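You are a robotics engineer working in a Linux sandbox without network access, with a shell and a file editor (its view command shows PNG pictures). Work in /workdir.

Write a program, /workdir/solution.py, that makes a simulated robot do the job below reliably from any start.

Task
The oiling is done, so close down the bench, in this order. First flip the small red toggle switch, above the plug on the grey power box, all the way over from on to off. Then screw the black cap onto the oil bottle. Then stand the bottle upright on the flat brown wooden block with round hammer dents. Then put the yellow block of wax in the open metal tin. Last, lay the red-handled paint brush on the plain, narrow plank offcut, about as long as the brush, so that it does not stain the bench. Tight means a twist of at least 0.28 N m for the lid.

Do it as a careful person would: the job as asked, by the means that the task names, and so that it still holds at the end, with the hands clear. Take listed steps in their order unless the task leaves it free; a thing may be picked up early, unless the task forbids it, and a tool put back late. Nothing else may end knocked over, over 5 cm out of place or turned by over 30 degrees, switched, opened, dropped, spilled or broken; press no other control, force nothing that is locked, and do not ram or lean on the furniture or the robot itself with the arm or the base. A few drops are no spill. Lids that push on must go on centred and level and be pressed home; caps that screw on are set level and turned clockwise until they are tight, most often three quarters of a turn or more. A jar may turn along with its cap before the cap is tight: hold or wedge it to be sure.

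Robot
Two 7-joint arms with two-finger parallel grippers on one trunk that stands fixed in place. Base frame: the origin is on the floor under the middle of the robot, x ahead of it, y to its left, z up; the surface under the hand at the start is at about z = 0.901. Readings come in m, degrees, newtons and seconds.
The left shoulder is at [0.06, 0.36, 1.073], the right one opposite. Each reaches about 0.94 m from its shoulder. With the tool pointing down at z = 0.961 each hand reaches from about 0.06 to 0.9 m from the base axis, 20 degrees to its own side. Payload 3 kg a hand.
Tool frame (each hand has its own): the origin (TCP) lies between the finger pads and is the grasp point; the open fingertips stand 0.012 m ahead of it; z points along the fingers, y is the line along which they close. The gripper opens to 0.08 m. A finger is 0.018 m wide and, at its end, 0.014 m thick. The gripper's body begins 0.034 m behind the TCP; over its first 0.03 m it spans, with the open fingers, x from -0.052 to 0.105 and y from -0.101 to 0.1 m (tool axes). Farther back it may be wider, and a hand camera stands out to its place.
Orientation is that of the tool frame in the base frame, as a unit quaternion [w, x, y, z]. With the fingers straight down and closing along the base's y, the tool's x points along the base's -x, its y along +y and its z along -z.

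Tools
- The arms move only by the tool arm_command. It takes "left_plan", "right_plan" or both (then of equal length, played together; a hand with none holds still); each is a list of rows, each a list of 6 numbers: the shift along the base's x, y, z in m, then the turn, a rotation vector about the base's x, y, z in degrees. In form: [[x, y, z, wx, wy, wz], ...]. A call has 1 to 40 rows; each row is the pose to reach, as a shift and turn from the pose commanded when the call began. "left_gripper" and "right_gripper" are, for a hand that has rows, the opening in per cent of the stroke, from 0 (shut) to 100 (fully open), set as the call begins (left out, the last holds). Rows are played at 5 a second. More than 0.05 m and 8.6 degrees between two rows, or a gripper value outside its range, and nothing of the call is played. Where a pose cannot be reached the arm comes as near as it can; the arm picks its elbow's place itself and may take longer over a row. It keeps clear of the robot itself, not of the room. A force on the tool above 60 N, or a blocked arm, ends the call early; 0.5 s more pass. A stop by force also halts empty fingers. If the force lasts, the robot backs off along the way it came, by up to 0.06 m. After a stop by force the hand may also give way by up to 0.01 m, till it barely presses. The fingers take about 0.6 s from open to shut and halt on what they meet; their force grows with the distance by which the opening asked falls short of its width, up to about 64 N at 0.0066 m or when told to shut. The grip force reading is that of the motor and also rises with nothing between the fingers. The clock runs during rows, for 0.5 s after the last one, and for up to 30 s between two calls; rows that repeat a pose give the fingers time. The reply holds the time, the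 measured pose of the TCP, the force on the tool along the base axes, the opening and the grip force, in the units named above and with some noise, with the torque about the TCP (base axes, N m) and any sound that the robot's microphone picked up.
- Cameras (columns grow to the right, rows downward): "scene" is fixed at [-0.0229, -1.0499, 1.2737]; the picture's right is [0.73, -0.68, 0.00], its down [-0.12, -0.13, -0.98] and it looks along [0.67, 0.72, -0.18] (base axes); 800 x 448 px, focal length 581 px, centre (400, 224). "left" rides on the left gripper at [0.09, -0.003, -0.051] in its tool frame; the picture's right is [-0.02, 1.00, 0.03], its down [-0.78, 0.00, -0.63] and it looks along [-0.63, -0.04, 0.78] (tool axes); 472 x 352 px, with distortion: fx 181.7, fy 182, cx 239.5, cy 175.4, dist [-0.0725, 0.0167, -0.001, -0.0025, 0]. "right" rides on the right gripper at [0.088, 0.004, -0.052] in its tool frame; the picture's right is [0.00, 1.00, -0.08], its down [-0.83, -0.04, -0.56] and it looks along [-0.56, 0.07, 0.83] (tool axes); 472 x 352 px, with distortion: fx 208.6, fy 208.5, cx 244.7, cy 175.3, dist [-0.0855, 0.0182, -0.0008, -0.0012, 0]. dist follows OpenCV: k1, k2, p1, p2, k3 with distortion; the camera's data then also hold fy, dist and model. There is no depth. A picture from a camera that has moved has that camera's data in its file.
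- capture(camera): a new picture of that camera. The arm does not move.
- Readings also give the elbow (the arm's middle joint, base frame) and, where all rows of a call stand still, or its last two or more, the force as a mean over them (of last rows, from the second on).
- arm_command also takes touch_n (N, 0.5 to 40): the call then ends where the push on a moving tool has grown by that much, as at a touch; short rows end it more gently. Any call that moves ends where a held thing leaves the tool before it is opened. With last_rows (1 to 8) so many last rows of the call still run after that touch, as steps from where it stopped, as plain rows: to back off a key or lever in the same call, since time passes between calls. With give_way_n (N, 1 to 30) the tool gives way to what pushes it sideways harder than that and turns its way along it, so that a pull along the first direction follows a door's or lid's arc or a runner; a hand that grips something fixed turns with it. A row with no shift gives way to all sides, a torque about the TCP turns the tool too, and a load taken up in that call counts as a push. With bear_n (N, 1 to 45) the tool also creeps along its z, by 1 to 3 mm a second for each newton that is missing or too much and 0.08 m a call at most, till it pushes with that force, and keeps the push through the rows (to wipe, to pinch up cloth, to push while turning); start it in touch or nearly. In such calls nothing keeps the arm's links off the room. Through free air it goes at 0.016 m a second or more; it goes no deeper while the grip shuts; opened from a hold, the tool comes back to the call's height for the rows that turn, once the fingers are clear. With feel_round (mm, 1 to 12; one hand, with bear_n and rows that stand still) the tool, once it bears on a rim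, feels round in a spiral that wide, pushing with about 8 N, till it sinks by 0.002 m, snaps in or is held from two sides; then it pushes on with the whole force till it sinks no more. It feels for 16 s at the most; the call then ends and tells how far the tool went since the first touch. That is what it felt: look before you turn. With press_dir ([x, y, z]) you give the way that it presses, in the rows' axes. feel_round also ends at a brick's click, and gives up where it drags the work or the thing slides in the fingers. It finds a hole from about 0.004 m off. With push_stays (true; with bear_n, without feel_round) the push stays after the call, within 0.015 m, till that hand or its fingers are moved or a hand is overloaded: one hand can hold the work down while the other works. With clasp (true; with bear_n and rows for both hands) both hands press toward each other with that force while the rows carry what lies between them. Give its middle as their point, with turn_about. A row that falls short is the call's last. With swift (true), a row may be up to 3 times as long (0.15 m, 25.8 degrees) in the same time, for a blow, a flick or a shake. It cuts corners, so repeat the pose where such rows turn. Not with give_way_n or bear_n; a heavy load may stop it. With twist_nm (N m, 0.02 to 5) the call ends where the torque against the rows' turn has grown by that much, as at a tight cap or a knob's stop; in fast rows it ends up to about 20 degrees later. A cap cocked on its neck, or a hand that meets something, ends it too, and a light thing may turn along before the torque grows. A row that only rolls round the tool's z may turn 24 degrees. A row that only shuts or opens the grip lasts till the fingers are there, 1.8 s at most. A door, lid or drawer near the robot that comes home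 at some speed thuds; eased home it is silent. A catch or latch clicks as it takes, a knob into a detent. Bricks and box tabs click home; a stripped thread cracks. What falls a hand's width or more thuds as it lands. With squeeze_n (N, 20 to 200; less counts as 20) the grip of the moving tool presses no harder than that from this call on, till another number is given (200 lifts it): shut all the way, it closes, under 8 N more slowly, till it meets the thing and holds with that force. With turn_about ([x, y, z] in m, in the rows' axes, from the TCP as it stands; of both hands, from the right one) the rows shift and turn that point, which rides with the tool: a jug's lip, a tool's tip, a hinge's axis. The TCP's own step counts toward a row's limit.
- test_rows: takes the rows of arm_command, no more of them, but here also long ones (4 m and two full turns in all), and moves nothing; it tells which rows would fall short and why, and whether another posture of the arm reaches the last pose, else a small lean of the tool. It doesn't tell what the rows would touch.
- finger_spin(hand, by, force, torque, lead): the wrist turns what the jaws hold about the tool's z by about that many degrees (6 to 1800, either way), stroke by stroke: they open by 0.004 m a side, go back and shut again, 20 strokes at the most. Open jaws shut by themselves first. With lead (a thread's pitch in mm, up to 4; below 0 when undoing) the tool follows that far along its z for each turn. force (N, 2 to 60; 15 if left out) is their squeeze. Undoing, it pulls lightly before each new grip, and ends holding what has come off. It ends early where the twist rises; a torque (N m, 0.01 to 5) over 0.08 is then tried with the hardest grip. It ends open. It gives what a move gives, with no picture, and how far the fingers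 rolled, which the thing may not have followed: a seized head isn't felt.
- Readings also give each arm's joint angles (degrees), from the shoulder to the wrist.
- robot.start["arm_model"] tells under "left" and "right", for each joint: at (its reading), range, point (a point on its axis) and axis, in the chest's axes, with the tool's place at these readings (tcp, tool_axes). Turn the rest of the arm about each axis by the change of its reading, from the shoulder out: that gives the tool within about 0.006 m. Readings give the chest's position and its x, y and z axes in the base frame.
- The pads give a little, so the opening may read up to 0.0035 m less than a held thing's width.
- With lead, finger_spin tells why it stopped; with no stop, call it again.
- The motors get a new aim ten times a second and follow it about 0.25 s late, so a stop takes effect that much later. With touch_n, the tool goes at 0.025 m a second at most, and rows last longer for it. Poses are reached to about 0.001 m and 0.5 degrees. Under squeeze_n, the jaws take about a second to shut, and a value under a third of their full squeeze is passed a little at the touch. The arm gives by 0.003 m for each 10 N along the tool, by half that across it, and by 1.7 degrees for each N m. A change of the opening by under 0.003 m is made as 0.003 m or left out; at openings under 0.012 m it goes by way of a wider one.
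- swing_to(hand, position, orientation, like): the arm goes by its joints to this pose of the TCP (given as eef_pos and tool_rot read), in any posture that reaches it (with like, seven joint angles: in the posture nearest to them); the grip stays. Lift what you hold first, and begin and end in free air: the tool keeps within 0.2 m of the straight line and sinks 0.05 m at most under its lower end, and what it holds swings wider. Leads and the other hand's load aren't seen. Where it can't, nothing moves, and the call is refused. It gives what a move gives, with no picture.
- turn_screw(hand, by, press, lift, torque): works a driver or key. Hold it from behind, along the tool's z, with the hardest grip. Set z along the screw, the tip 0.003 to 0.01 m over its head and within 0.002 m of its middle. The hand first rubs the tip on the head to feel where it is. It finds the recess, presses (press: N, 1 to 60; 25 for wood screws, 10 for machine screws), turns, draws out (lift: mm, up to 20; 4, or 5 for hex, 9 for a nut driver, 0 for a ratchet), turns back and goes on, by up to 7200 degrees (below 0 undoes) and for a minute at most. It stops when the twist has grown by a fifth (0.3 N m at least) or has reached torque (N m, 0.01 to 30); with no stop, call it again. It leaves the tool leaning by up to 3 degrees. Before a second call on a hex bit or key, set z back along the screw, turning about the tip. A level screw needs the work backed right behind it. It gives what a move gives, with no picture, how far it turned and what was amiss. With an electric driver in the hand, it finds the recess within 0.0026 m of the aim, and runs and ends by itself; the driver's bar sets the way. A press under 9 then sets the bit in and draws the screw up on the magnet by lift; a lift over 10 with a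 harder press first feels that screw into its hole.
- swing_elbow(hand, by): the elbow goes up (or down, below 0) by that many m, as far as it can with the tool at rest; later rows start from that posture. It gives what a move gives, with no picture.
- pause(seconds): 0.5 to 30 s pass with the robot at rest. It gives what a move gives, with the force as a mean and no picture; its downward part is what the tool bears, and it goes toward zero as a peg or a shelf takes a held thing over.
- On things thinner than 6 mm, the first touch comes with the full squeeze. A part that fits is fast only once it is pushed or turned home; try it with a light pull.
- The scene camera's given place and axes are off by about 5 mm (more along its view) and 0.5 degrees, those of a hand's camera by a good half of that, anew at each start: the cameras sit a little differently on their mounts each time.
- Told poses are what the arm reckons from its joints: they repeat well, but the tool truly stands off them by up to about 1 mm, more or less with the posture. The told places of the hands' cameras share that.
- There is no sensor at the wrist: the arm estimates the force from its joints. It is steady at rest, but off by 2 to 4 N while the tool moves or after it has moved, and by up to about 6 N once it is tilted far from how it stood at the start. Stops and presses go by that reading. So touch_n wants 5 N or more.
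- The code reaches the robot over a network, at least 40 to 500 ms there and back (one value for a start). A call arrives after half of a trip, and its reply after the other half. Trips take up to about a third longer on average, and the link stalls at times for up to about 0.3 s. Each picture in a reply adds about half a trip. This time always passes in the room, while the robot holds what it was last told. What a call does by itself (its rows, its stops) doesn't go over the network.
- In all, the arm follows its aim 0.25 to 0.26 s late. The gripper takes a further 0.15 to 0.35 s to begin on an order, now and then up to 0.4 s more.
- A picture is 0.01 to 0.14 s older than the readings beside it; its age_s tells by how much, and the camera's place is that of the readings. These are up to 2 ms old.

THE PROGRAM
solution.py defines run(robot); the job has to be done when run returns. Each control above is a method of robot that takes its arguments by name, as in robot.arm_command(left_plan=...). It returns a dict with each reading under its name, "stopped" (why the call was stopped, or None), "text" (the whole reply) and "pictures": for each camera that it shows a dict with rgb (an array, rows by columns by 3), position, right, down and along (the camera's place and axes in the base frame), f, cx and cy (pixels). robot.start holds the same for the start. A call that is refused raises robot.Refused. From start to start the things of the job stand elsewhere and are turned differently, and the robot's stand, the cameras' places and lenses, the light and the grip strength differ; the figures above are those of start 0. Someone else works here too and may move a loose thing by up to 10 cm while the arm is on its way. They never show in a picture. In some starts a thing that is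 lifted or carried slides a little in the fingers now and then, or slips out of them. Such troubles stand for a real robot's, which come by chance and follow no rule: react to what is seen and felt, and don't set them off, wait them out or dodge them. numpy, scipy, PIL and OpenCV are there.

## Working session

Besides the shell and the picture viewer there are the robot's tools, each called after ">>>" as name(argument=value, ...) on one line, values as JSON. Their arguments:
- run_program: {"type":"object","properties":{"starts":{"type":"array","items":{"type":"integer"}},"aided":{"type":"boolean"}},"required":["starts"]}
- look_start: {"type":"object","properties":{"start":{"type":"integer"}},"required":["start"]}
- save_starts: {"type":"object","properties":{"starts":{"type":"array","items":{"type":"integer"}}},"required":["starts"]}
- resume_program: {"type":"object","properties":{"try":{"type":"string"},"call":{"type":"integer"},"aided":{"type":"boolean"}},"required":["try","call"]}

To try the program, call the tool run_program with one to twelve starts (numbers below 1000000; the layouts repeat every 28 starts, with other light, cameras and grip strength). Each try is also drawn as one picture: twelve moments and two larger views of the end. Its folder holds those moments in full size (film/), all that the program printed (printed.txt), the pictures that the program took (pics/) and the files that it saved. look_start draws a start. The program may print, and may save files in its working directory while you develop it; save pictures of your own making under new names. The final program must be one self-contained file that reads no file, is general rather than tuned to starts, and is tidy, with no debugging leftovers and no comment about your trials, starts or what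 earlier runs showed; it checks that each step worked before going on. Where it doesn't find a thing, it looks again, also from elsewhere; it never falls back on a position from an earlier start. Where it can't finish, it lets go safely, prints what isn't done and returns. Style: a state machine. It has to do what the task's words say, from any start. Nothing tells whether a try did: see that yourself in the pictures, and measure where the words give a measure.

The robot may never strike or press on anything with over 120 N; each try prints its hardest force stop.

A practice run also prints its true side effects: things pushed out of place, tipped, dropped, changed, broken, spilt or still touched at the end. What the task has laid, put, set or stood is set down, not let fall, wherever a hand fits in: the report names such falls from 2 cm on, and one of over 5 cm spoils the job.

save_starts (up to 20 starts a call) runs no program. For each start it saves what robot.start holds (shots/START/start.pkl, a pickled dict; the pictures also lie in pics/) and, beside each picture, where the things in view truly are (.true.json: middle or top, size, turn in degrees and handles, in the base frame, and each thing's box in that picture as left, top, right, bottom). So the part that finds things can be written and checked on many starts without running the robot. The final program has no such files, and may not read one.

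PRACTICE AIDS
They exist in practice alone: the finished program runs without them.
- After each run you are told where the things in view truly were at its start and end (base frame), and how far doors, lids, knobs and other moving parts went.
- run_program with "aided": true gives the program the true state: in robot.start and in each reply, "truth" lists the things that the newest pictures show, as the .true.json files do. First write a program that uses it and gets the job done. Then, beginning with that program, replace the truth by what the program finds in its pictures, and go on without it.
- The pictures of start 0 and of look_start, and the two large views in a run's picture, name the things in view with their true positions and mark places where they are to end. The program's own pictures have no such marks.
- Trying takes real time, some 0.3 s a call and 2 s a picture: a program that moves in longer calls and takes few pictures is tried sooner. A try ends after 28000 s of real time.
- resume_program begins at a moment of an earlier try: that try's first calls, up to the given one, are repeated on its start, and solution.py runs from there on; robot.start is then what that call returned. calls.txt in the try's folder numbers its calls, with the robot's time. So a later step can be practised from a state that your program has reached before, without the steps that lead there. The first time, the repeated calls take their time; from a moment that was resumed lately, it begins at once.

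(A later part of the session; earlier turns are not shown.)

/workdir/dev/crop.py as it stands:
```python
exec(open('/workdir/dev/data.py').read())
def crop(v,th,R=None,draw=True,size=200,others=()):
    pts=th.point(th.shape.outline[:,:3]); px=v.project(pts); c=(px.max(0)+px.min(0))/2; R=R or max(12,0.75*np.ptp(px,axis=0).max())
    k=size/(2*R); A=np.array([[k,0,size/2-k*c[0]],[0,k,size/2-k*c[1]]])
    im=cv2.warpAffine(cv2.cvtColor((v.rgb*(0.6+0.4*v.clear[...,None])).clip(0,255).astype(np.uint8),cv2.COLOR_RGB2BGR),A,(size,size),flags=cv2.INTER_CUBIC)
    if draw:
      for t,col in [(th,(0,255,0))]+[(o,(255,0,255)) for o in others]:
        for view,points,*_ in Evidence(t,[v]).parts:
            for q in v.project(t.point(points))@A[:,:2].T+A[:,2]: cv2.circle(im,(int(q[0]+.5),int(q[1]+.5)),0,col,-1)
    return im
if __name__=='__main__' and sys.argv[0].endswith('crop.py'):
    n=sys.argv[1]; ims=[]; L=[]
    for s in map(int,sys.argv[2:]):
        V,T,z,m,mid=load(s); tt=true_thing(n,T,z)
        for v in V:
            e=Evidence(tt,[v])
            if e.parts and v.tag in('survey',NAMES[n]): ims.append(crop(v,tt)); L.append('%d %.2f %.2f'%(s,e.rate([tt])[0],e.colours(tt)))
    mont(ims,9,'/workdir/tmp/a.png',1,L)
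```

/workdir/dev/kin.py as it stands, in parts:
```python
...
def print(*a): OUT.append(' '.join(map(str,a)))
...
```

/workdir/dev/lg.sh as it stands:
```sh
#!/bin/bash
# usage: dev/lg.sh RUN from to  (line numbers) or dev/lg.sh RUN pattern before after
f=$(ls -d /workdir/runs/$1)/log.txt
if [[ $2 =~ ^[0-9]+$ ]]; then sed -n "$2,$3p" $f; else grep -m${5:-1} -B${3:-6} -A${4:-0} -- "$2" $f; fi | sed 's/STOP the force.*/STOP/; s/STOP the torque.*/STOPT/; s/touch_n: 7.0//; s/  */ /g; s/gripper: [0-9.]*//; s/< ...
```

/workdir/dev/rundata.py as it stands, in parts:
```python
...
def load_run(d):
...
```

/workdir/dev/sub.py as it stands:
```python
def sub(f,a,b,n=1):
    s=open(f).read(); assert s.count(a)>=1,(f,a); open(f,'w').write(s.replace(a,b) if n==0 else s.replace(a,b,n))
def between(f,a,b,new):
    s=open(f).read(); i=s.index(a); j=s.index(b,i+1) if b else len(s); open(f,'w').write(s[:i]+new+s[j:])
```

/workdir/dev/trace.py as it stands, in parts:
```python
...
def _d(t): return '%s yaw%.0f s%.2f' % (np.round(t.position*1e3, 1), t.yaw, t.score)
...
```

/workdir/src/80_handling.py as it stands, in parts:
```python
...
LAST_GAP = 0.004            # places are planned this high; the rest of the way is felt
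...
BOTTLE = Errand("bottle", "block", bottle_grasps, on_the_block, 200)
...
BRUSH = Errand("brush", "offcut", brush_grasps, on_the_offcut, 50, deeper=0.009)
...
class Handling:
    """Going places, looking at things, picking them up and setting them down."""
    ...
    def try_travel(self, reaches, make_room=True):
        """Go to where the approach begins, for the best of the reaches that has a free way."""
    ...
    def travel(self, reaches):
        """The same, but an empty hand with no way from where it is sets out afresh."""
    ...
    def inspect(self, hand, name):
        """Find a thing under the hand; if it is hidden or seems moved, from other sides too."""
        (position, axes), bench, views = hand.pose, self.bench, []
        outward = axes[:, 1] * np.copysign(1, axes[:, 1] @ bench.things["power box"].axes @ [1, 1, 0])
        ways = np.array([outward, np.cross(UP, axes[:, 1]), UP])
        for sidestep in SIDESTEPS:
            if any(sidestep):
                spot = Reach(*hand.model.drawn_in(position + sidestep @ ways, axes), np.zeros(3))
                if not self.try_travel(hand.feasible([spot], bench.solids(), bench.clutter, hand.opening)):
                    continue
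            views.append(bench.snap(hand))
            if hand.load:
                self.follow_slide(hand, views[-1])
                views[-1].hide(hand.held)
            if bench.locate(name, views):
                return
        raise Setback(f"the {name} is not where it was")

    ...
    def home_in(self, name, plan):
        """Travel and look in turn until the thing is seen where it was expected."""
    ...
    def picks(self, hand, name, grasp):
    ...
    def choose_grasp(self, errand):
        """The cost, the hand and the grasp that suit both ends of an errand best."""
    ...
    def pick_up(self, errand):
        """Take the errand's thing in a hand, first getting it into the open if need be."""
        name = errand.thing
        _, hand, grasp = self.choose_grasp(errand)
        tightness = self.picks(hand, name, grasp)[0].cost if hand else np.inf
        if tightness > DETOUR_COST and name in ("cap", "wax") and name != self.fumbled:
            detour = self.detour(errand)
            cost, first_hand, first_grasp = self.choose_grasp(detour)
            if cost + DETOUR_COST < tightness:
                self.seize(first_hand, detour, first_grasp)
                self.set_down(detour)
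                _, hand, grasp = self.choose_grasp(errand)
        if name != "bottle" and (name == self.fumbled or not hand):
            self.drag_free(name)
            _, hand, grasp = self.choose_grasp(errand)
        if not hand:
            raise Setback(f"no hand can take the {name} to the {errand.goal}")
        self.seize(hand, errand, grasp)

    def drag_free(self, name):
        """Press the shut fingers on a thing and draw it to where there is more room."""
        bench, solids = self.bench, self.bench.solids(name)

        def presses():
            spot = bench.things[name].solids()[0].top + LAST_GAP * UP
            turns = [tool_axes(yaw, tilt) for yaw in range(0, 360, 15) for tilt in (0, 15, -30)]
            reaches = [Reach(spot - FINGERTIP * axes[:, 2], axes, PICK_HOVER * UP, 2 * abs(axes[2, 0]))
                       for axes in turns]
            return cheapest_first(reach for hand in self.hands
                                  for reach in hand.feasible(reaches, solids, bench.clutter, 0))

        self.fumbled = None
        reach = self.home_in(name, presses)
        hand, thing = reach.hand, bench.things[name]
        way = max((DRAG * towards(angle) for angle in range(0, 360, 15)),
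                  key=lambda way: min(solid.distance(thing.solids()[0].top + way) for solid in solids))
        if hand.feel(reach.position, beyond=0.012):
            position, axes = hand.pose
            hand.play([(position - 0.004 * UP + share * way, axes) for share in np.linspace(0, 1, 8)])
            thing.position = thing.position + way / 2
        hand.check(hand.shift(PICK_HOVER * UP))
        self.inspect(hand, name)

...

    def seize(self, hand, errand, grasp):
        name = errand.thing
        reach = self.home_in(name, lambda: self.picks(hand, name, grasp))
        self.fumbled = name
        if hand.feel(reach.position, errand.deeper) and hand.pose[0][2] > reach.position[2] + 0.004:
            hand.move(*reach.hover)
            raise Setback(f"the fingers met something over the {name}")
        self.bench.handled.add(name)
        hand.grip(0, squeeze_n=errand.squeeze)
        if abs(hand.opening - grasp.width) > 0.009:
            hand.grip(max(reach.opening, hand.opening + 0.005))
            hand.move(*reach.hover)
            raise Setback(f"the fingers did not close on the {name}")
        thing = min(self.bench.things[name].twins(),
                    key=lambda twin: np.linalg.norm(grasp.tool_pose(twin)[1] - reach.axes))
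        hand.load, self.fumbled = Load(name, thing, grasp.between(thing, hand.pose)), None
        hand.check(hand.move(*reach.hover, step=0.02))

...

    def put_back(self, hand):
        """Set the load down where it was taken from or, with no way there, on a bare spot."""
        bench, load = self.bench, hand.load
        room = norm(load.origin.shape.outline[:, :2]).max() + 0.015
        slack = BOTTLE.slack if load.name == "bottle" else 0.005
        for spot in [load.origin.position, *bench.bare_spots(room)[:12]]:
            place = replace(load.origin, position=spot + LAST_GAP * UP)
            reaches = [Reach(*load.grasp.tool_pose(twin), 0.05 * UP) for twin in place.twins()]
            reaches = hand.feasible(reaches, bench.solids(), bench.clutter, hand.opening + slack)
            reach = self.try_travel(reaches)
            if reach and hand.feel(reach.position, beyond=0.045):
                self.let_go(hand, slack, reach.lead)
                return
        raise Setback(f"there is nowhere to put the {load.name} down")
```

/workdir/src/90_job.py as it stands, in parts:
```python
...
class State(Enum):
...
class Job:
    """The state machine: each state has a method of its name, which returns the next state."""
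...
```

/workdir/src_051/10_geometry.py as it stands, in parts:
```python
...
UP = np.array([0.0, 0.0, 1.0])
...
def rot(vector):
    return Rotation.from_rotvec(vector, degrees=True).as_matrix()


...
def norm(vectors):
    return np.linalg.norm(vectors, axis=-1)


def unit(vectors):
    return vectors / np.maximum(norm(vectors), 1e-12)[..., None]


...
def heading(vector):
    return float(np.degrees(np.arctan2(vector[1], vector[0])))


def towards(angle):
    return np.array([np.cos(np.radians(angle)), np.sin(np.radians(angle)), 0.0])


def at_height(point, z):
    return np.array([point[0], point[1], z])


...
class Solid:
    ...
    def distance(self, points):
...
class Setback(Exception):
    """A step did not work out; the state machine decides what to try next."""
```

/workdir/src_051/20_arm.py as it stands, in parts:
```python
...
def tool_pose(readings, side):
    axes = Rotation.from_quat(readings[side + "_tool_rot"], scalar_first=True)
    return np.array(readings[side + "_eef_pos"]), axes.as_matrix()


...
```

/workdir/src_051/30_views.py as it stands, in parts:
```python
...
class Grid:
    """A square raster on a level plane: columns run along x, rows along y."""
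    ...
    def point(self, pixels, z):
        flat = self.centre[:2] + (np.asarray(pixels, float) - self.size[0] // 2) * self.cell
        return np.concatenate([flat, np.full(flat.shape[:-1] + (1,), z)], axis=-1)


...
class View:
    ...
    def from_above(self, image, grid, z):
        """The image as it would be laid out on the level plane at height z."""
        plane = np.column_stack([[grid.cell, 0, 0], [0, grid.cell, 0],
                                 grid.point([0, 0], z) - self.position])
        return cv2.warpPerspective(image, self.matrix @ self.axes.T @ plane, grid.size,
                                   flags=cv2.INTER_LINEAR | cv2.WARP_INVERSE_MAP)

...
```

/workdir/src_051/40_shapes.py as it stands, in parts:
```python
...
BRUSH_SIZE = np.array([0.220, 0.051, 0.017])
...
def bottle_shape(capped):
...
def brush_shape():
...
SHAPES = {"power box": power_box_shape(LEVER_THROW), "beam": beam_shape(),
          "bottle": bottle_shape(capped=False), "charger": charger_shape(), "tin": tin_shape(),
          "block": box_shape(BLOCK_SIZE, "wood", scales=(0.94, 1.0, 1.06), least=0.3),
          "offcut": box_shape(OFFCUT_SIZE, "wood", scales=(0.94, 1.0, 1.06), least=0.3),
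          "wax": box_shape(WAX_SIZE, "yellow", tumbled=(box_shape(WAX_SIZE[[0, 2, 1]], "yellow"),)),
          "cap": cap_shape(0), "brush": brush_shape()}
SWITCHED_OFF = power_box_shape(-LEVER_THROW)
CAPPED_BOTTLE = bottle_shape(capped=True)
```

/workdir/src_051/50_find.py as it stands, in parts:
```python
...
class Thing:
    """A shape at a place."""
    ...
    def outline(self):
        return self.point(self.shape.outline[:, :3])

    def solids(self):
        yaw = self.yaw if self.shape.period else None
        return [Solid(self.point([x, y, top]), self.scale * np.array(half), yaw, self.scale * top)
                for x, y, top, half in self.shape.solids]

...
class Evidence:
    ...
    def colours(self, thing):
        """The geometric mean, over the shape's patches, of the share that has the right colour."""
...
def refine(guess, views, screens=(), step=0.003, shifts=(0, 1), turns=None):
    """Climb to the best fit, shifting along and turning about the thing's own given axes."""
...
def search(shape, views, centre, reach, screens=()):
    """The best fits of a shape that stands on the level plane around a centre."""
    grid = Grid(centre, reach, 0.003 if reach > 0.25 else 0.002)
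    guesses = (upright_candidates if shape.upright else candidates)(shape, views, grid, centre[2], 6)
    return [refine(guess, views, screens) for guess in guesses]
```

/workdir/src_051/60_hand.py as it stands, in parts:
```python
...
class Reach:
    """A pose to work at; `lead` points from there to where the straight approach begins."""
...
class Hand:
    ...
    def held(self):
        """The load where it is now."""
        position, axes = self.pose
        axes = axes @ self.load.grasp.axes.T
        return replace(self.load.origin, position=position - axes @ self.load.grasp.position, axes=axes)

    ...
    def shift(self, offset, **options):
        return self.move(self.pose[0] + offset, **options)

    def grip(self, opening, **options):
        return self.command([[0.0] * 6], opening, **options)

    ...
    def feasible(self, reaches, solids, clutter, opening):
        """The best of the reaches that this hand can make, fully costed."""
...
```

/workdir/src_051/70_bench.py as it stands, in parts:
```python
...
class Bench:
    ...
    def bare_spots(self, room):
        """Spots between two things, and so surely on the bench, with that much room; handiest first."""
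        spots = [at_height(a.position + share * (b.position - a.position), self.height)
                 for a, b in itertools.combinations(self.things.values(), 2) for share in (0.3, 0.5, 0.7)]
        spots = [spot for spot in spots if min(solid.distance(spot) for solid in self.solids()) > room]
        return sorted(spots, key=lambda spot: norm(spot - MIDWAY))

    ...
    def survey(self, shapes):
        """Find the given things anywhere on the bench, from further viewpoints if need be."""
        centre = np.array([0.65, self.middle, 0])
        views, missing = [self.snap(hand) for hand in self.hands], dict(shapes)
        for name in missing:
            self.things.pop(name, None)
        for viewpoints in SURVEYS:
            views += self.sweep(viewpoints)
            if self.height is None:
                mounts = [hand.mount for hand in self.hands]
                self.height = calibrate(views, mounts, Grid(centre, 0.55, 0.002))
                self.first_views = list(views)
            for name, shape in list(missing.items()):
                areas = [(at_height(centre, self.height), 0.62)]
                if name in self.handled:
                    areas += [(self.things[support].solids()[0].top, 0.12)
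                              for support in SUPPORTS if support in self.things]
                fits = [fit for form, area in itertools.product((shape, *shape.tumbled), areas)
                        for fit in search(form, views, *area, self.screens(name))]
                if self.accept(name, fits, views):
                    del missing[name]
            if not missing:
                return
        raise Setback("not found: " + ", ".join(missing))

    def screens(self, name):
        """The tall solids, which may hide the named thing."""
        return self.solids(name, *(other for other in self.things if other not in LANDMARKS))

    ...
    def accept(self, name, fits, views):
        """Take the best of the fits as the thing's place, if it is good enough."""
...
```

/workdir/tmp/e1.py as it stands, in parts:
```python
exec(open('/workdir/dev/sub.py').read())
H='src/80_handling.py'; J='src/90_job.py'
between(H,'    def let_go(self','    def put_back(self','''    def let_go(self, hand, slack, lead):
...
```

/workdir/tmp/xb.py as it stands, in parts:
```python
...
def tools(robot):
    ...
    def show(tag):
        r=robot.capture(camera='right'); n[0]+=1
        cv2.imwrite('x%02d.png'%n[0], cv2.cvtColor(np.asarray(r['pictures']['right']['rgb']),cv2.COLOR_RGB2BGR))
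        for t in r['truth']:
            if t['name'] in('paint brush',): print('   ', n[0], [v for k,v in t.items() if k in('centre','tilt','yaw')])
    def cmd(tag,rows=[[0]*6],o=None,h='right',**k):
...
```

```bash
cd /workdir && grep -h -B3 'brush slipped' runs/0{15,18,51,58}_*/log.txt | grep -v check_load | sed 's/  */ /g' | cut -c1-150; dev/lg.sh 051_start128 'locate brush' 0 0; python dev/rundata.py 051_start128:40,42
```

```text
 grasp [-38.1 -0.2 14.9] [ 1.1 -0.1 179.9] held [ 502.8 -262. 1142.6] yaw-136 s0.39 true [ 504. -260. 1148.] yaw-136.0
## LAY_BRUSH: the offcut is not where it was
161 t270 r move<rise<clear_hands n2 p529.5,-235.1,1206.9 o0.0 F0,1,-1 Mz-0.21 q STOP the held thing left the tool; the commanded pose HEARD thud
## RECOVER: the brush slipped out of the fingers
--
123 t239 r go<travel<home_in n19 p521.2,-408.1,1008.5 o20.2 F0,-2,-1 Mz0.11 q-4,-10,-2,140,-1,50,12 STOP the held thing left the tool; the commanded p
## LAY_BRUSH: the right arm was stopped: stopped in row 5 (right hand): the held thing left the tool; the commanded pose is now the measured one
124 t240 r move<rise<clear_hands n2 p520.6,-408.1,1058.4 o0.0 F0,-0,-1 Mz0.07 q 
## RECOVER: the brush slipped out of the fingers
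--
110 t190 r move<seize<pick_up n4 p571.3,-451.3,982.8 o16.4 F-0,-0,-1 Mz0.12 q STOP the held thing left the tool; the commanded pose 
## LAY_BRUSH: the right arm was stopped: stopped in row 4 (right hand): the held thing left the tool; the commanded pose is now the measured one
111 t191 r move<rise<clear_hands n2 p571.7,-451.7,1032.4 o0.0 F-0,-0,-1 Mz0.06 q 
## RECOVER: the brush slipped out of the fingers
--
126 t264 r feel<seize<pick_up n11 p536.0,-479.0,918.2 o44.4 F0,-1,0 Mz-0.28 q touch_n: 7.0 
127 t266 r grip<seize<pick_up n1 p536.0,-478.9,918.4 o23.3 F0,-0,-0 Mz-0.28 q squeeze_n: 50, gripper: 0.0 
128 t268 r move<seize<pick_up n4 p534.7,-478.5,988.2 o0.0 F2,0,-2 Mz-0.14 q STOP the held thing left the tool; the commanded pose 
## LAY_BRUSH: the brush slipped out of the fingers
--
116 t228 r go<travel<home_in n22 p438.6,-226.4,1017.0 o0.0 F0,-0,1 Mz-0.15 q16,-16,4,143,-0,63,-96 STOP the held thing left the tool; the commanded po
## LAY_BRUSH: the brush slipped out of the fingers
--
128 t250 r go<travel<home_in n22 p622.1,-354.1,1004.3 o0.0 F1,1,-0 Mz0.03 q23,6,-25,123,16,49,9 STOP the held thing left the tool; the commanded pose 
## LAY_BRUSH: the brush slipped out of the fingers
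--
102 t186 r move<seize<pick_up n4 p596.4,-531.4,984.3 o10.8 F0,0,-0 Mz-0.10 q STOP the held thing left the tool; the commanded pose 
## LAY_BRUSH: the brush slipped out of the fingers
--
95 t179 r move<seize<pick_up n4 p540.7,-510.1,990.1 o10.8 F-0,-2,-2 Mz-0.28 q STOP the held thing left the tool; the commanded pose 
## LAY_BRUSH: the brush slipped out of the fingers
 locate brush True [ 652.5 -437.1 892.8] yaw-53 s0.49 
```

View /workdir/tmp/a.png

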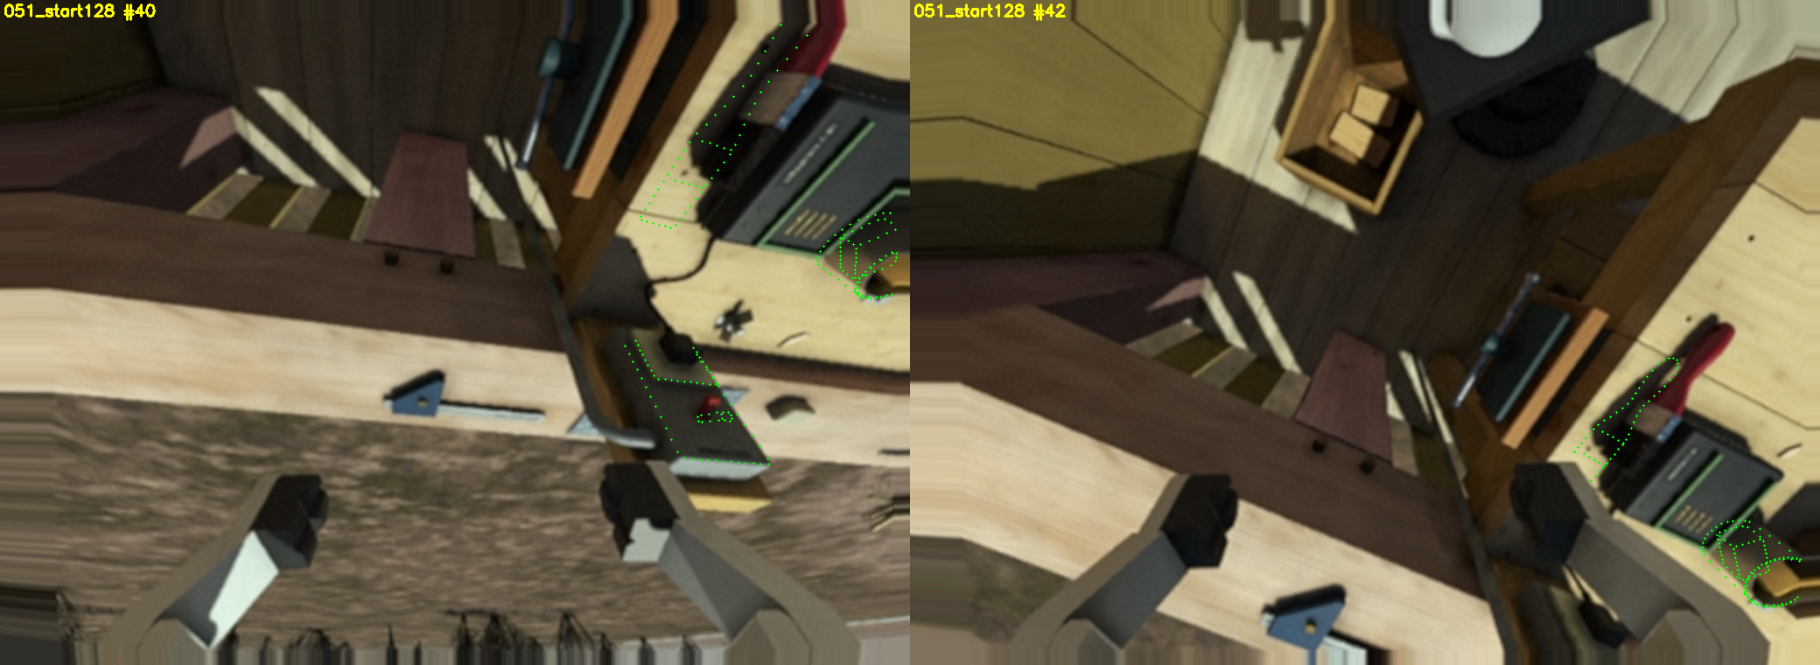

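```bash
cd /workdir && cat dev/x_drop.py; cat > tmp/prop.py <<'EOF'
exec(open('/workdir/dev/rundata.py').read())
def cloud_of(views,grid,th):
    tints=[np.dstack([view.colours["red"]*view.clear,view.clear]) for view in views]
    cloud=[]
    for z in grid.centre[2]+np.arange(0,0.1,grid.cell):
        red,clear=sum(view.from_above(t,grid,z) for view,t in zip(views,tints)).T
        cloud.append(grid.point(np.argwhere(red>th*clear+1),z))
    return np.vstack(cloud)
def go(run,lo,hi):
    V,K,m=load_run(run); z=K[-1]['height']; mid=np.clip(np.mean([V[0].readings[h+'_eef_pos'][1] for h in('left','right')]),-.25,.25)
    idx=[i for i,v in enumerate(V) if v.tag=='survey'][lo:hi]
    for th in (0.3,0.45,0.6):
        c=cloud_of([V[i] for i in idx],Grid(np.array([.65,mid,z]),0.62,0.005),th)
        if len(c)<3: print(run,th,len(c)); continue
        near=norm(c[:,None]-c)<0.08; d=c[near[near.sum(1).argmax()]]; mu=d.mean(0); _,s,vt=np.linalg.svd(d-mu,full_matrices=False)
        b=K[0]['things']['brush']
        print(run,idx[0],len(idx),th,len(c),len(d),np.round(mu-z*UP,3),'rel',np.round((mu-b[0])@b[1],3),'sd',np.round(s/np.sqrt(len(d)),3),'yaw %.0f pitch %.1f'%(heading(vt[0]),np.degrees(np.arcsin(vt[0,2]))))
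if __name__=='__main__':
    go('051_start128',12,34); go('051_start128',34,56)
    for s in (116,122,123,124,125,127,129,130,132,134): go('051_start%d'%s,0,12)
EOF
python tmp/prop.py
```

```text
# dev: lets the cap, the wax and the brush go once, somewhere on their way
_play = Hand.play; _left = {}
def _dropping(self, poses, opening=None, **o):
    n = self.load.name if self.load else None
    if not _left:
        g = np.random.default_rng(int(np.asarray(self.robot.start['pictures']['left']['rgb']).sum()))
        _left.update(wax=int(g.integers(3, 13)), brush=int(g.integers(4, 22)), cap=int(g.integers(3, 11)))
    if n in _left and _left[n] >= 0 and 'touch_n' not in o:
        k = _left[n]; _left[n] -= len(poses)
        if _left[n] < 0:
            if k: _play(self, poses[:k], opening, **o)
            print('DROP', n, np.round(self.held.position, 3))
            self.grip(self.opening + 0.012); self.grip(0); self.check_load()
            return _play(self, poses[k:], opening, **o)
    return _play(self, poses, opening, **o)
Hand.play = _dropping
_up = Job.cap_is_upside_down
def _upd(self, hand):
    r = _up(self, hand); t = _P.T.get('lid', {}).get('tilt')
    if r or t: print('upside down', r, t)
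    return r
Job.cap_is_upside_down = _upd
051_start128 27 22 0.3 1389 1389 [ 0.6 -0.3  0. ] rel [-0.1  0.   0. ] sd [0. 0. 0.] yaw -52 pitch 0.5
051_start128 27 22 0.45 846 846 [ 0.6 -0.3  0. ] rel [-0.1  0.   0. ] sd [0. 0. 0.] yaw -53 pitch 3.4
051_start128 27 22 0.6 547 547 [ 0.6 -0.3  0. ] rel [-0.1  0.   0. ] sd [0. 0. 0.] yaw -54 pitch 5.9
051_start128 49 22 0.3 1382 1382 [ 0.6 -0.3  0. ] rel [-0.1  0.   0. ] sd [0. 0. 0.] yaw -52 pitch 0.5
051_start128 49 22 0.45 851 851 [ 0.6 -0.3  0. ] rel [-0.1  0.   0. ] sd [0. 0. 0.] yaw -53 pitch 3.3
051_start128 49 22 0.6 557 557 [ 0.6 -0.3  0. ] rel [-0.1  0.   0. ] sd [0. 0. 0.] yaw -54 pitch 5.4
051_start116 0 12 0.3 2102 2083 [0.7 0.1 0. ] rel [-0.1 -0.   0. ] sd [0. 0. 0.] yaw 1 pitch -5.1
051_start116 0 12 0.45 1171 1171 [0.7 0.1 0. ] rel [-0. -0.  0.] sd [0. 0. 0.] yaw -0 pitch -0.6
051_start116 0 12 0.6 813 813 [0.7 0.1 0. ] rel [-0. -0.  0.] sd [0. 0. 0.] yaw 0 pitch -0.6
051_start122 0 12 0.3 1974 1948 [ 0.6 -0.4  0. ] rel [-0.1 -0.   0. ] sd [0. 0. 0.] yaw -44 pitch -8.6
051_start122 0 12 0.45 1124 1124 [ 0.6 -0.5  0. ] rel [-0. -0.  0.] sd [0. 0. 0.] yaw -45 pitch -2.3
051_start122 0 12 0.6 774 774 [ 0.6 -0.5  0. ] rel [-0. -0.  0.] sd [0. 0. 0.] yaw -46 pitch -0.2
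051_start123 0 12 0.3 1930 1862 [ 0.7 -0.6  0. ] rel [-0. -0.  0.] sd [0. 0. 0.] yaw -41 pitch -14.2
051_start123 0 12 0.45 1112 1112 [ 0.7 -0.6  0. ] rel [-0. -0.  0.] sd [0. 0. 0.] yaw -41 pitch -7.3
051_start123 0 12 0.6 830 830 [ 0.7 -0.6  0. ] rel [-0.  0.  0.] sd [0. 0. 0.] yaw -41 pitch -5.2
051_start124 0 12 0.3 2146 2120 [ 0.6 -0.5  0. ] rel [-0.1 -0.   0. ] sd [0. 0. 0.] yaw -43 pitch -6.8
051_start124 0 12 0.45 1280 1280 [ 0.6 -0.5  0. ] rel [-0. -0.  0.] sd [0. 0. 0.] yaw -43 pitch -1.4
051_start124 0 12 0.6 935 935 [ 0.6 -0.5  0. ] rel [-0. -0.  0.] sd [0. 0. 0.] yaw -42 pitch -0.3
051_start125 0 12 0.3 1697 1682 [ 0.5 -0.5  0. ] rel [-0.1  0.   0. ] sd [0. 0. 0.] yaw -56 pitch -9.8
051_start125 0 12 0.45 1066 1066 [ 0.5 -0.5  0. ] rel [-0. -0.  0.] sd [0. 0. 0.] yaw -54 pitch -2.8
051_start125 0 12 0.6 646 646 [ 0.5 -0.5  0. ] rel [-0.1 -0.   0. ] sd [0. 0. 0.] yaw -55 pitch -1.5
051_start127 0 12 0.3 2008 2003 [ 0.7 -0.2  0. ] rel [-0. -0.  0.] sd [0. 0. 0.] yaw -45 pitch -5.5
051_start127 0 12 0.45 1219 1219 [ 0.7 -0.3  0. ] rel [-0. -0.  0.] sd [0. 0. 0.] yaw -46 pitch -2.2
051_start127 0 12 0.6 862 862 [ 0.7 -0.3  0. ] rel [-0. -0.  0.] sd [0. 0. 0.] yaw -46 pitch 0.4
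051_start129 0 12 0.3 1791 1775 [ 0.6 -0.5  0. ] rel [-0.1 -0.   0. ] sd [0. 0. 0.] yaw -49 pitch -8.5
051_start129 0 12 0.45 1082 1082 [ 0.6 -0.5  0. ] rel [-0. -0.  0.] sd [0. 0. 0.] yaw -48 pitch -1.7
051_start129 0 12 0.6 675 675 [ 0.6 -0.5  0. ] rel [-0. -0.  0.] sd [0. 0. 0.] yaw -49 pitch -0.1
051_start130 0 12 0.3 1837 1834 [ 0.5 -0.5  0. ] rel [-0.1 -0.   0. ] sd [0. 0. 0.] yaw -47 pitch -5.7
051_start130 0 12 0.45 1158 1158 [ 0.6 -0.5  0. ] rel [-0. -0.  0.] sd [0. 0. 0.] yaw -46 pitch -0.2
051_start130 0 12 0.6 867 867 [ 0.6 -0.5  0. ] rel [-0. -0.  0.] sd [0. 0. 0.] yaw -46 pitch 1.1
051_start132 0 12 0.3 1972 1918 [ 0.6 -0.5  0. ] rel [-0.1 -0.   0. ] sd [0. 0. 0.] yaw -43 pitch -8.5
051_start132 0 12 0.45 1171 1171 [ 0.6 -0.5  0. ] rel [-0. -0.  0.] sd [0. 0. 0.] yaw -44 pitch -2.8
051_start132 0 12 0.6 829 829 [ 0.6 -0.5  0. ] rel [-0. -0.  0.] sd [0. 0. 0.] yaw -44 pitch -0.4
051_start134 0 12 0.3 2107 2085 [ 0.6 -0.5  0. ] rel [-0.1 -0.   0. ] sd [0. 0. 0.] yaw -41 pitch -8.3
051_start134 0 12 0.45 1213 1213 [ 0.6 -0.5  0. ] rel [-0. -0.  0.] sd [0. 0. 0.] yaw -41 pitch -1.7
051_start134 0 12 0.6 849 849 [ 0.6 -0.5  0. ] rel [-0. -0.  0.] sd [0. 0. 0.] yaw -42 pitch -0.6
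```

```bash
cd /workdir && python - <<'EOF'
s=open('tmp/prop.py').read()
s=s.replace("(0.3,0.45,0.6)","(0.6,0.72)").replace("np.round(mu-z*UP,3),'rel',np.round((mu-b[0])@b[1],3),'sd',np.round(s/np.sqrt(len(d)),3)","1e3*(mu-z*UP),'rel',1e3*(mu-b[0])@b[1],'sd',1e3*s/np.sqrt(len(d)),'asym %.2f'%(np.corrcoef((d-mu)@b[1][:,0],norm(np.cross(d-mu,vt[0]))**2)[0,1])")
open('tmp/prop.py','w').write(s)
EOF
python tmp/prop.py | cut -c10-
```

```text
128 27 22 0.6 547 547 [ 602.9 -343.4   21. ] rel [-106.1   16.8   21. ] sd [36.5 12.7  4.1] asym 0.25 yaw -54 pitch 5.9
128 27 22 0.72 385 385 [ 603.1 -344.    20.5] rel [-105.5   16.7   20.5] sd [37.4 11.   3.5] asym 0.29 yaw -54 pitch 5.7
128 49 22 0.6 557 557 [ 603.2 -343.6   20.7] rel [-105.7   17.    20.7] sd [36.6 12.8  4.2] asym 0.26 yaw -54 pitch 5.4
128 49 22 0.72 381 381 [ 602.6 -343.4   20.7] rel [-106.3   16.6   20.7] sd [37.2 10.9  3.5] asym 0.27 yaw -54 pitch 5.5
116 0 12 0.6 813 813 [744.9 147.3  11.8] rel [-39.5  -0.3  11.8] sd [39.5  9.9  8.1] asym 0.29 yaw 0 pitch -0.6
116 0 12 0.72 675 675 [746.3 146.5  10.7] rel [-38.1  -1.   10.7] sd [38.6  9.4  7.2] asym 0.31 yaw 0 pitch 0.5
122 0 12 0.6 774 774 [ 634.3 -454.7   12.6] rel [-45.6  -2.4  12.6] sd [38.8  9.4  8.4] asym 0.27 yaw -46 pitch -0.2
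122 0 12 0.72 475 475 [ 630.4 -452.9   10. ] rel [-49.6  -3.8  10. ] sd [39.6  8.4  7. ] asym 0.23 yaw -47 pitch -1.2
123 0 12 0.6 830 830 [ 684.1 -604.6   14.4] rel [-44.2   0.1  14.4] sd [36.2 10.4  7.8] asym 0.14 yaw -41 pitch -5.2
123 0 12 0.72 641 641 [ 686.7 -606.6   11.9] rel [-47.4   0.1  11.9] sd [35.4  8.8  7.2] asym 0.09 yaw -40 pitch -3.4
124 0 12 0.6 935 935 [ 582.7 -483.5   14.4] rel [-41.9  -2.6  14.4] sd [38.  11.   8.6] asym 0.27 yaw -42 pitch -0.3
124 0 12 0.72 670 670 [ 584.  -486.    12.3] rel [-39.3  -3.6  12.3] sd [37.6  9.6  7.8] asym 0.26 yaw -42 pitch 0.5
125 0 12 0.6 646 646 [ 511.3 -509.8   13.1] rel [-49.7  -4.2  13.1] sd [39.4  9.8  7.8] asym 0.19 yaw -55 pitch -1.5
125 0 12 0.72 320 320 [ 505.8 -508.6    9.1] rel [-54.   -7.9   9.1] sd [40.7  7.8  4.9] asym -0.12 yaw -58 pitch -1.2
127 0 12 0.6 862 862 [ 656.7 -251.3   14.2] rel [-43.2  -3.4  14.2] sd [36.9 11.1  7.8] asym 0.25 yaw -46 pitch 0.4
127 0 12 0.72 664 664 [ 656.6 -250.9   12.6] rel [-43.5  -3.2  12.6] sd [36.2  9.6  7.3] asym 0.29 yaw -46 pitch 0.9
129 0 12 0.6 675 675 [ 568.2 -481.6   14.3] rel [-47.8  -5.2  14.3] sd [39.9 10.4  7.2] asym 0.20 yaw -49 pitch -0.1
129 0 12 0.72 362 362 [ 566.2 -484.4   10. ] rel [-47.1  -8.6  10. ] sd [40.4  8.3  4.7] asym 0.06 yaw -51 pitch 0.3
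130 0 12 0.6 867 867 [ 554.3 -543.6   14.4] rel [-42.2  -2.9  14.4] sd [37.4 11.   8.1] asym 0.26 yaw -46 pitch 1.1
130 0 12 0.72 572 572 [ 553.4 -544.7   11.7] rel [-42.1  -4.3  11.7] sd [37.4  8.7  7.1] asym 0.32 yaw -46 pitch 2.2
132 0 12 0.6 829 829 [ 619.9 -503.9   14. ] rel [-43.3  -2.7  14. ] sd [37.2 10.4  8.1] asym 0.23 yaw -44 pitch -0.4
132 0 12 0.72 533 533 [ 619.2 -505.5   10.9] rel [-42.6  -4.4  10.9] sd [37.8  8.4  7.1] asym 0.19 yaw -46 pitch -0.2
134 0 12 0.6 849 849 [ 589.3 -527.9   14.5] rel [-45.2  -3.1  14.5] sd [38.9 10.8  7.8] asym 0.18 yaw -42 pitch -0.6
134 0 12 0.72 537 537 [ 586.1 -528.7   12. ] rel [-47.2  -5.8  12. ] sd [40.2  9.5  6.2] asym 0.12 yaw -43 pitch -0.1
```

```bash
cd /workdir && cat > tmp/e2.py <<'EOF'
exec(open('/workdir/dev/sub.py').read())
H='src/80_handling.py'; J='src/90_job.py'; B='src/70_bench.py'; F='src/50_find.py'; S='src/40_shapes.py'
sub(S,'''CAPPED_BOTTLE = bottle_shape(capped=True)
''','''CAPPED_BOTTLE = bottle_shape(capped=True)
PROPPED_BRUSH = brush_shape()
''')
sub(F,'''    return [refine(guess, views, screens) for guess in guesses]
''','''    return [refine(guess, views, screens) for guess in guesses]


def search_by_handle(views, grid):
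    """The brush at any slant, from the points in space that look red in most views."""
    tints, layers = [np.dstack([view.colours["red"] * view.clear, view.clear]) for view in views], []
    for z in grid.centre[2] + np.arange(0, 0.15, grid.cell):
        red, clear = sum(view.from_above(tint, grid, z) for view, tint in zip(views, tints)).T
        layers.append(grid.point(np.argwhere(red > 0.6 * clear + 1), z))
    cloud = np.vstack(layers)
    if len(cloud):
        cloud = cloud[norm(cloud - np.median(cloud, axis=0)) < 0.085]
    if len(cloud) < 100:
        return []
    middle = cloud.mean(axis=0)
    offsets = cloud - middle
    along = np.linalg.svd(offsets, full_matrices=False)[2][0]
    headwards = along * np.copysign(1, (offsets @ along) @ norm(np.cross(offsets, along)) ** 2)
    across = unit(np.cross(UP, headwards))
    axes = np.column_stack([headwards, across, np.cross(headwards, across)])
    return [Thing(PROPPED_BRUSH, middle - axes @ [-0.044, 0, 0.014], axes, score=1.0)]
''')
sub(B,'''            if not missing:
                return
        raise Setback("not found: " + ", ".join(missing))
''','''            if not missing:
                return
        if "brush" in missing and self.accept("brush", search_by_handle(views, Grid(*whole, 0.005)), views):
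            del missing["brush"]
        if missing:
            raise Setback("not found: " + ", ".join(missing))
''')
sub(B,'''            for name, shape in list(missing.items()):
                areas = [(at_height(centre, self.height), 0.62)]
''','''            whole = at_height(centre, self.height), 0.62
            for name, shape in list(missing.items()):
                areas = [whole]
''')
sub(H,'''        name = errand.thing
        _, hand, grasp = self.choose_grasp(errand)
        tightness''','''        name = errand.thing
        if self.bench.things[name].shape is PROPPED_BRUSH:
            self.lay_brush_flat()
        _, hand, grasp = self.choose_grasp(errand)
        tightness''')
sub(H,'''    def drag_free(self, name):''','''    def lay_brush_flat(self):
        """Lift the brush off what it leans on and put it down in the open."""
        _, hand, grasp = self.choose_grasp(BRUSH)
        if not hand:
            raise Setback("no hand gets at the brush")
        reach = self.travel(self.picks(hand, "brush", grasp))
        self.lift(reach, BRUSH, replace(grasp, width=(grasp.width + BRUSH_SIZE[2]) / 2))
        self.put_back(hand)
        self.inspect(hand, "brush")

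    def drag_free(self, name):''')
sub(H,'''    def seize(self, hand, errand, grasp):
        name = errand.thing
        reach = self.home_in(name, lambda: self.picks(hand, name, grasp))
        self.fumbled = name
''','''    def seize(self, hand, errand, grasp):
        self.lift(self.home_in(errand.thing, lambda: self.picks(hand, errand.thing, grasp)), errand, grasp)

    def lift(self, reach, errand, grasp):
        hand, name = reach.hand, errand.thing
        self.fumbled = name
''')
between(H,'    def put_back(self','            reaches = [Reach(*load.grasp','''    def put_back(self, hand):
        """Set the load down where it lay before or, if that will not do, on a bare spot."""
        bench, load = self.bench, hand.load
        spots = bench.bare_spots(norm(load.origin.shape.outline[:, :2]).max() + 0.015)[:12]
        if load.origin.shape is PROPPED_BRUSH:
            load.origin = Thing(SHAPES["brush"], load.origin.position, rot(load.origin.yaw * UP))
        else:
            spots.insert(0, load.origin.position)
        slack = BOTTLE.slack if load.name == "bottle" else 0.005
        for spot in spots:
            place = replace(load.origin, position=spot + LAST_GAP * UP)
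''')
EOF
python tmp/e2.py
cat > dev/x_prop.py <<'EOF'

# dev: only the brush step; the brush is let go once over the edge of something
_init = Job.__init__
def _init2(s, robot):
    _init(s, robot)
Job.__init__ = _init2
_sv = Job.survey; _first = []
def _survey(s):
    r = _sv(s)
    if _first: return r
    _first.append(1); s.todo = [State.LAY_BRUSH]
    g = np.random.default_rng(int(np.asarray(s.bench.robot.start['pictures']['left']['rgb']).sum()))
    W, B = s.handling, s.bench
    try: W.pick_up(BRUSH)
    except Setback as e: print('real:', e); return State.RECOVER
    h = W.carrier; o = h.load.origin
    for _ in range(60):
        on = g.choice(['charger', 'charger', 'charger', 'offcut', 'block', 'tin']); sol = B.things[on].solids()[0]
        p = sol.top + g.uniform(0.05, 0.16) * towards(g.uniform(0, 360)) + 0.012 * UP
        t = replace(o, position=p, axes=rot((o.yaw + g.choice([0, 0, 90]) + g.normal(0, 25 * g.integers(2))) * UP))
        if not 0.003 < sol.distance(p - 0.02 * UP) < 0.05 or sol.distance(t.outline - 0.04 * UP).min() > -0.004: continue
        if (p - o.position) @ B.things['power box'].axes[:, 1] < 0 or (p - B.things['charger'].position) @ B.things['power box'].axes[:, 0] > 0.03: continue
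        if W.try_travel(h.feasible([Reach(*h.load.grasp.tool_pose(t), np.zeros(3))], B.solids(), B.clutter, 0.04)): break
    print('DROP on', on, np.round(h.held.position, 3), round(h.held.yaw))
    h.grip(0.045); h.shift(0.05 * UP); h.load = None
    return State.RECOVER
Job.survey = _survey
_sbh = search_by_handle
def search_by_handle(*a):
    r = _sbh(*a); print('by handle', [(np.round(t.point([0, 0, 0.0085]), 3), round(t.yaw), round(np.degrees(np.arcsin(t.axes[2, 0])))) for t in r]); return r
_pu = Handling.pick_up
def _pick(s, e):
    t = _P.T.get('paint brush', {}); print('brush', _d(s.bench.things['brush']), 'true', t.get('centre'), t.get('yaw'), t.get('tilt')); return _pu(s, e)
Handling.pick_up = _pick
EOF
dev/b.sh dev/x_prop.py
```

```text
(no output)
```

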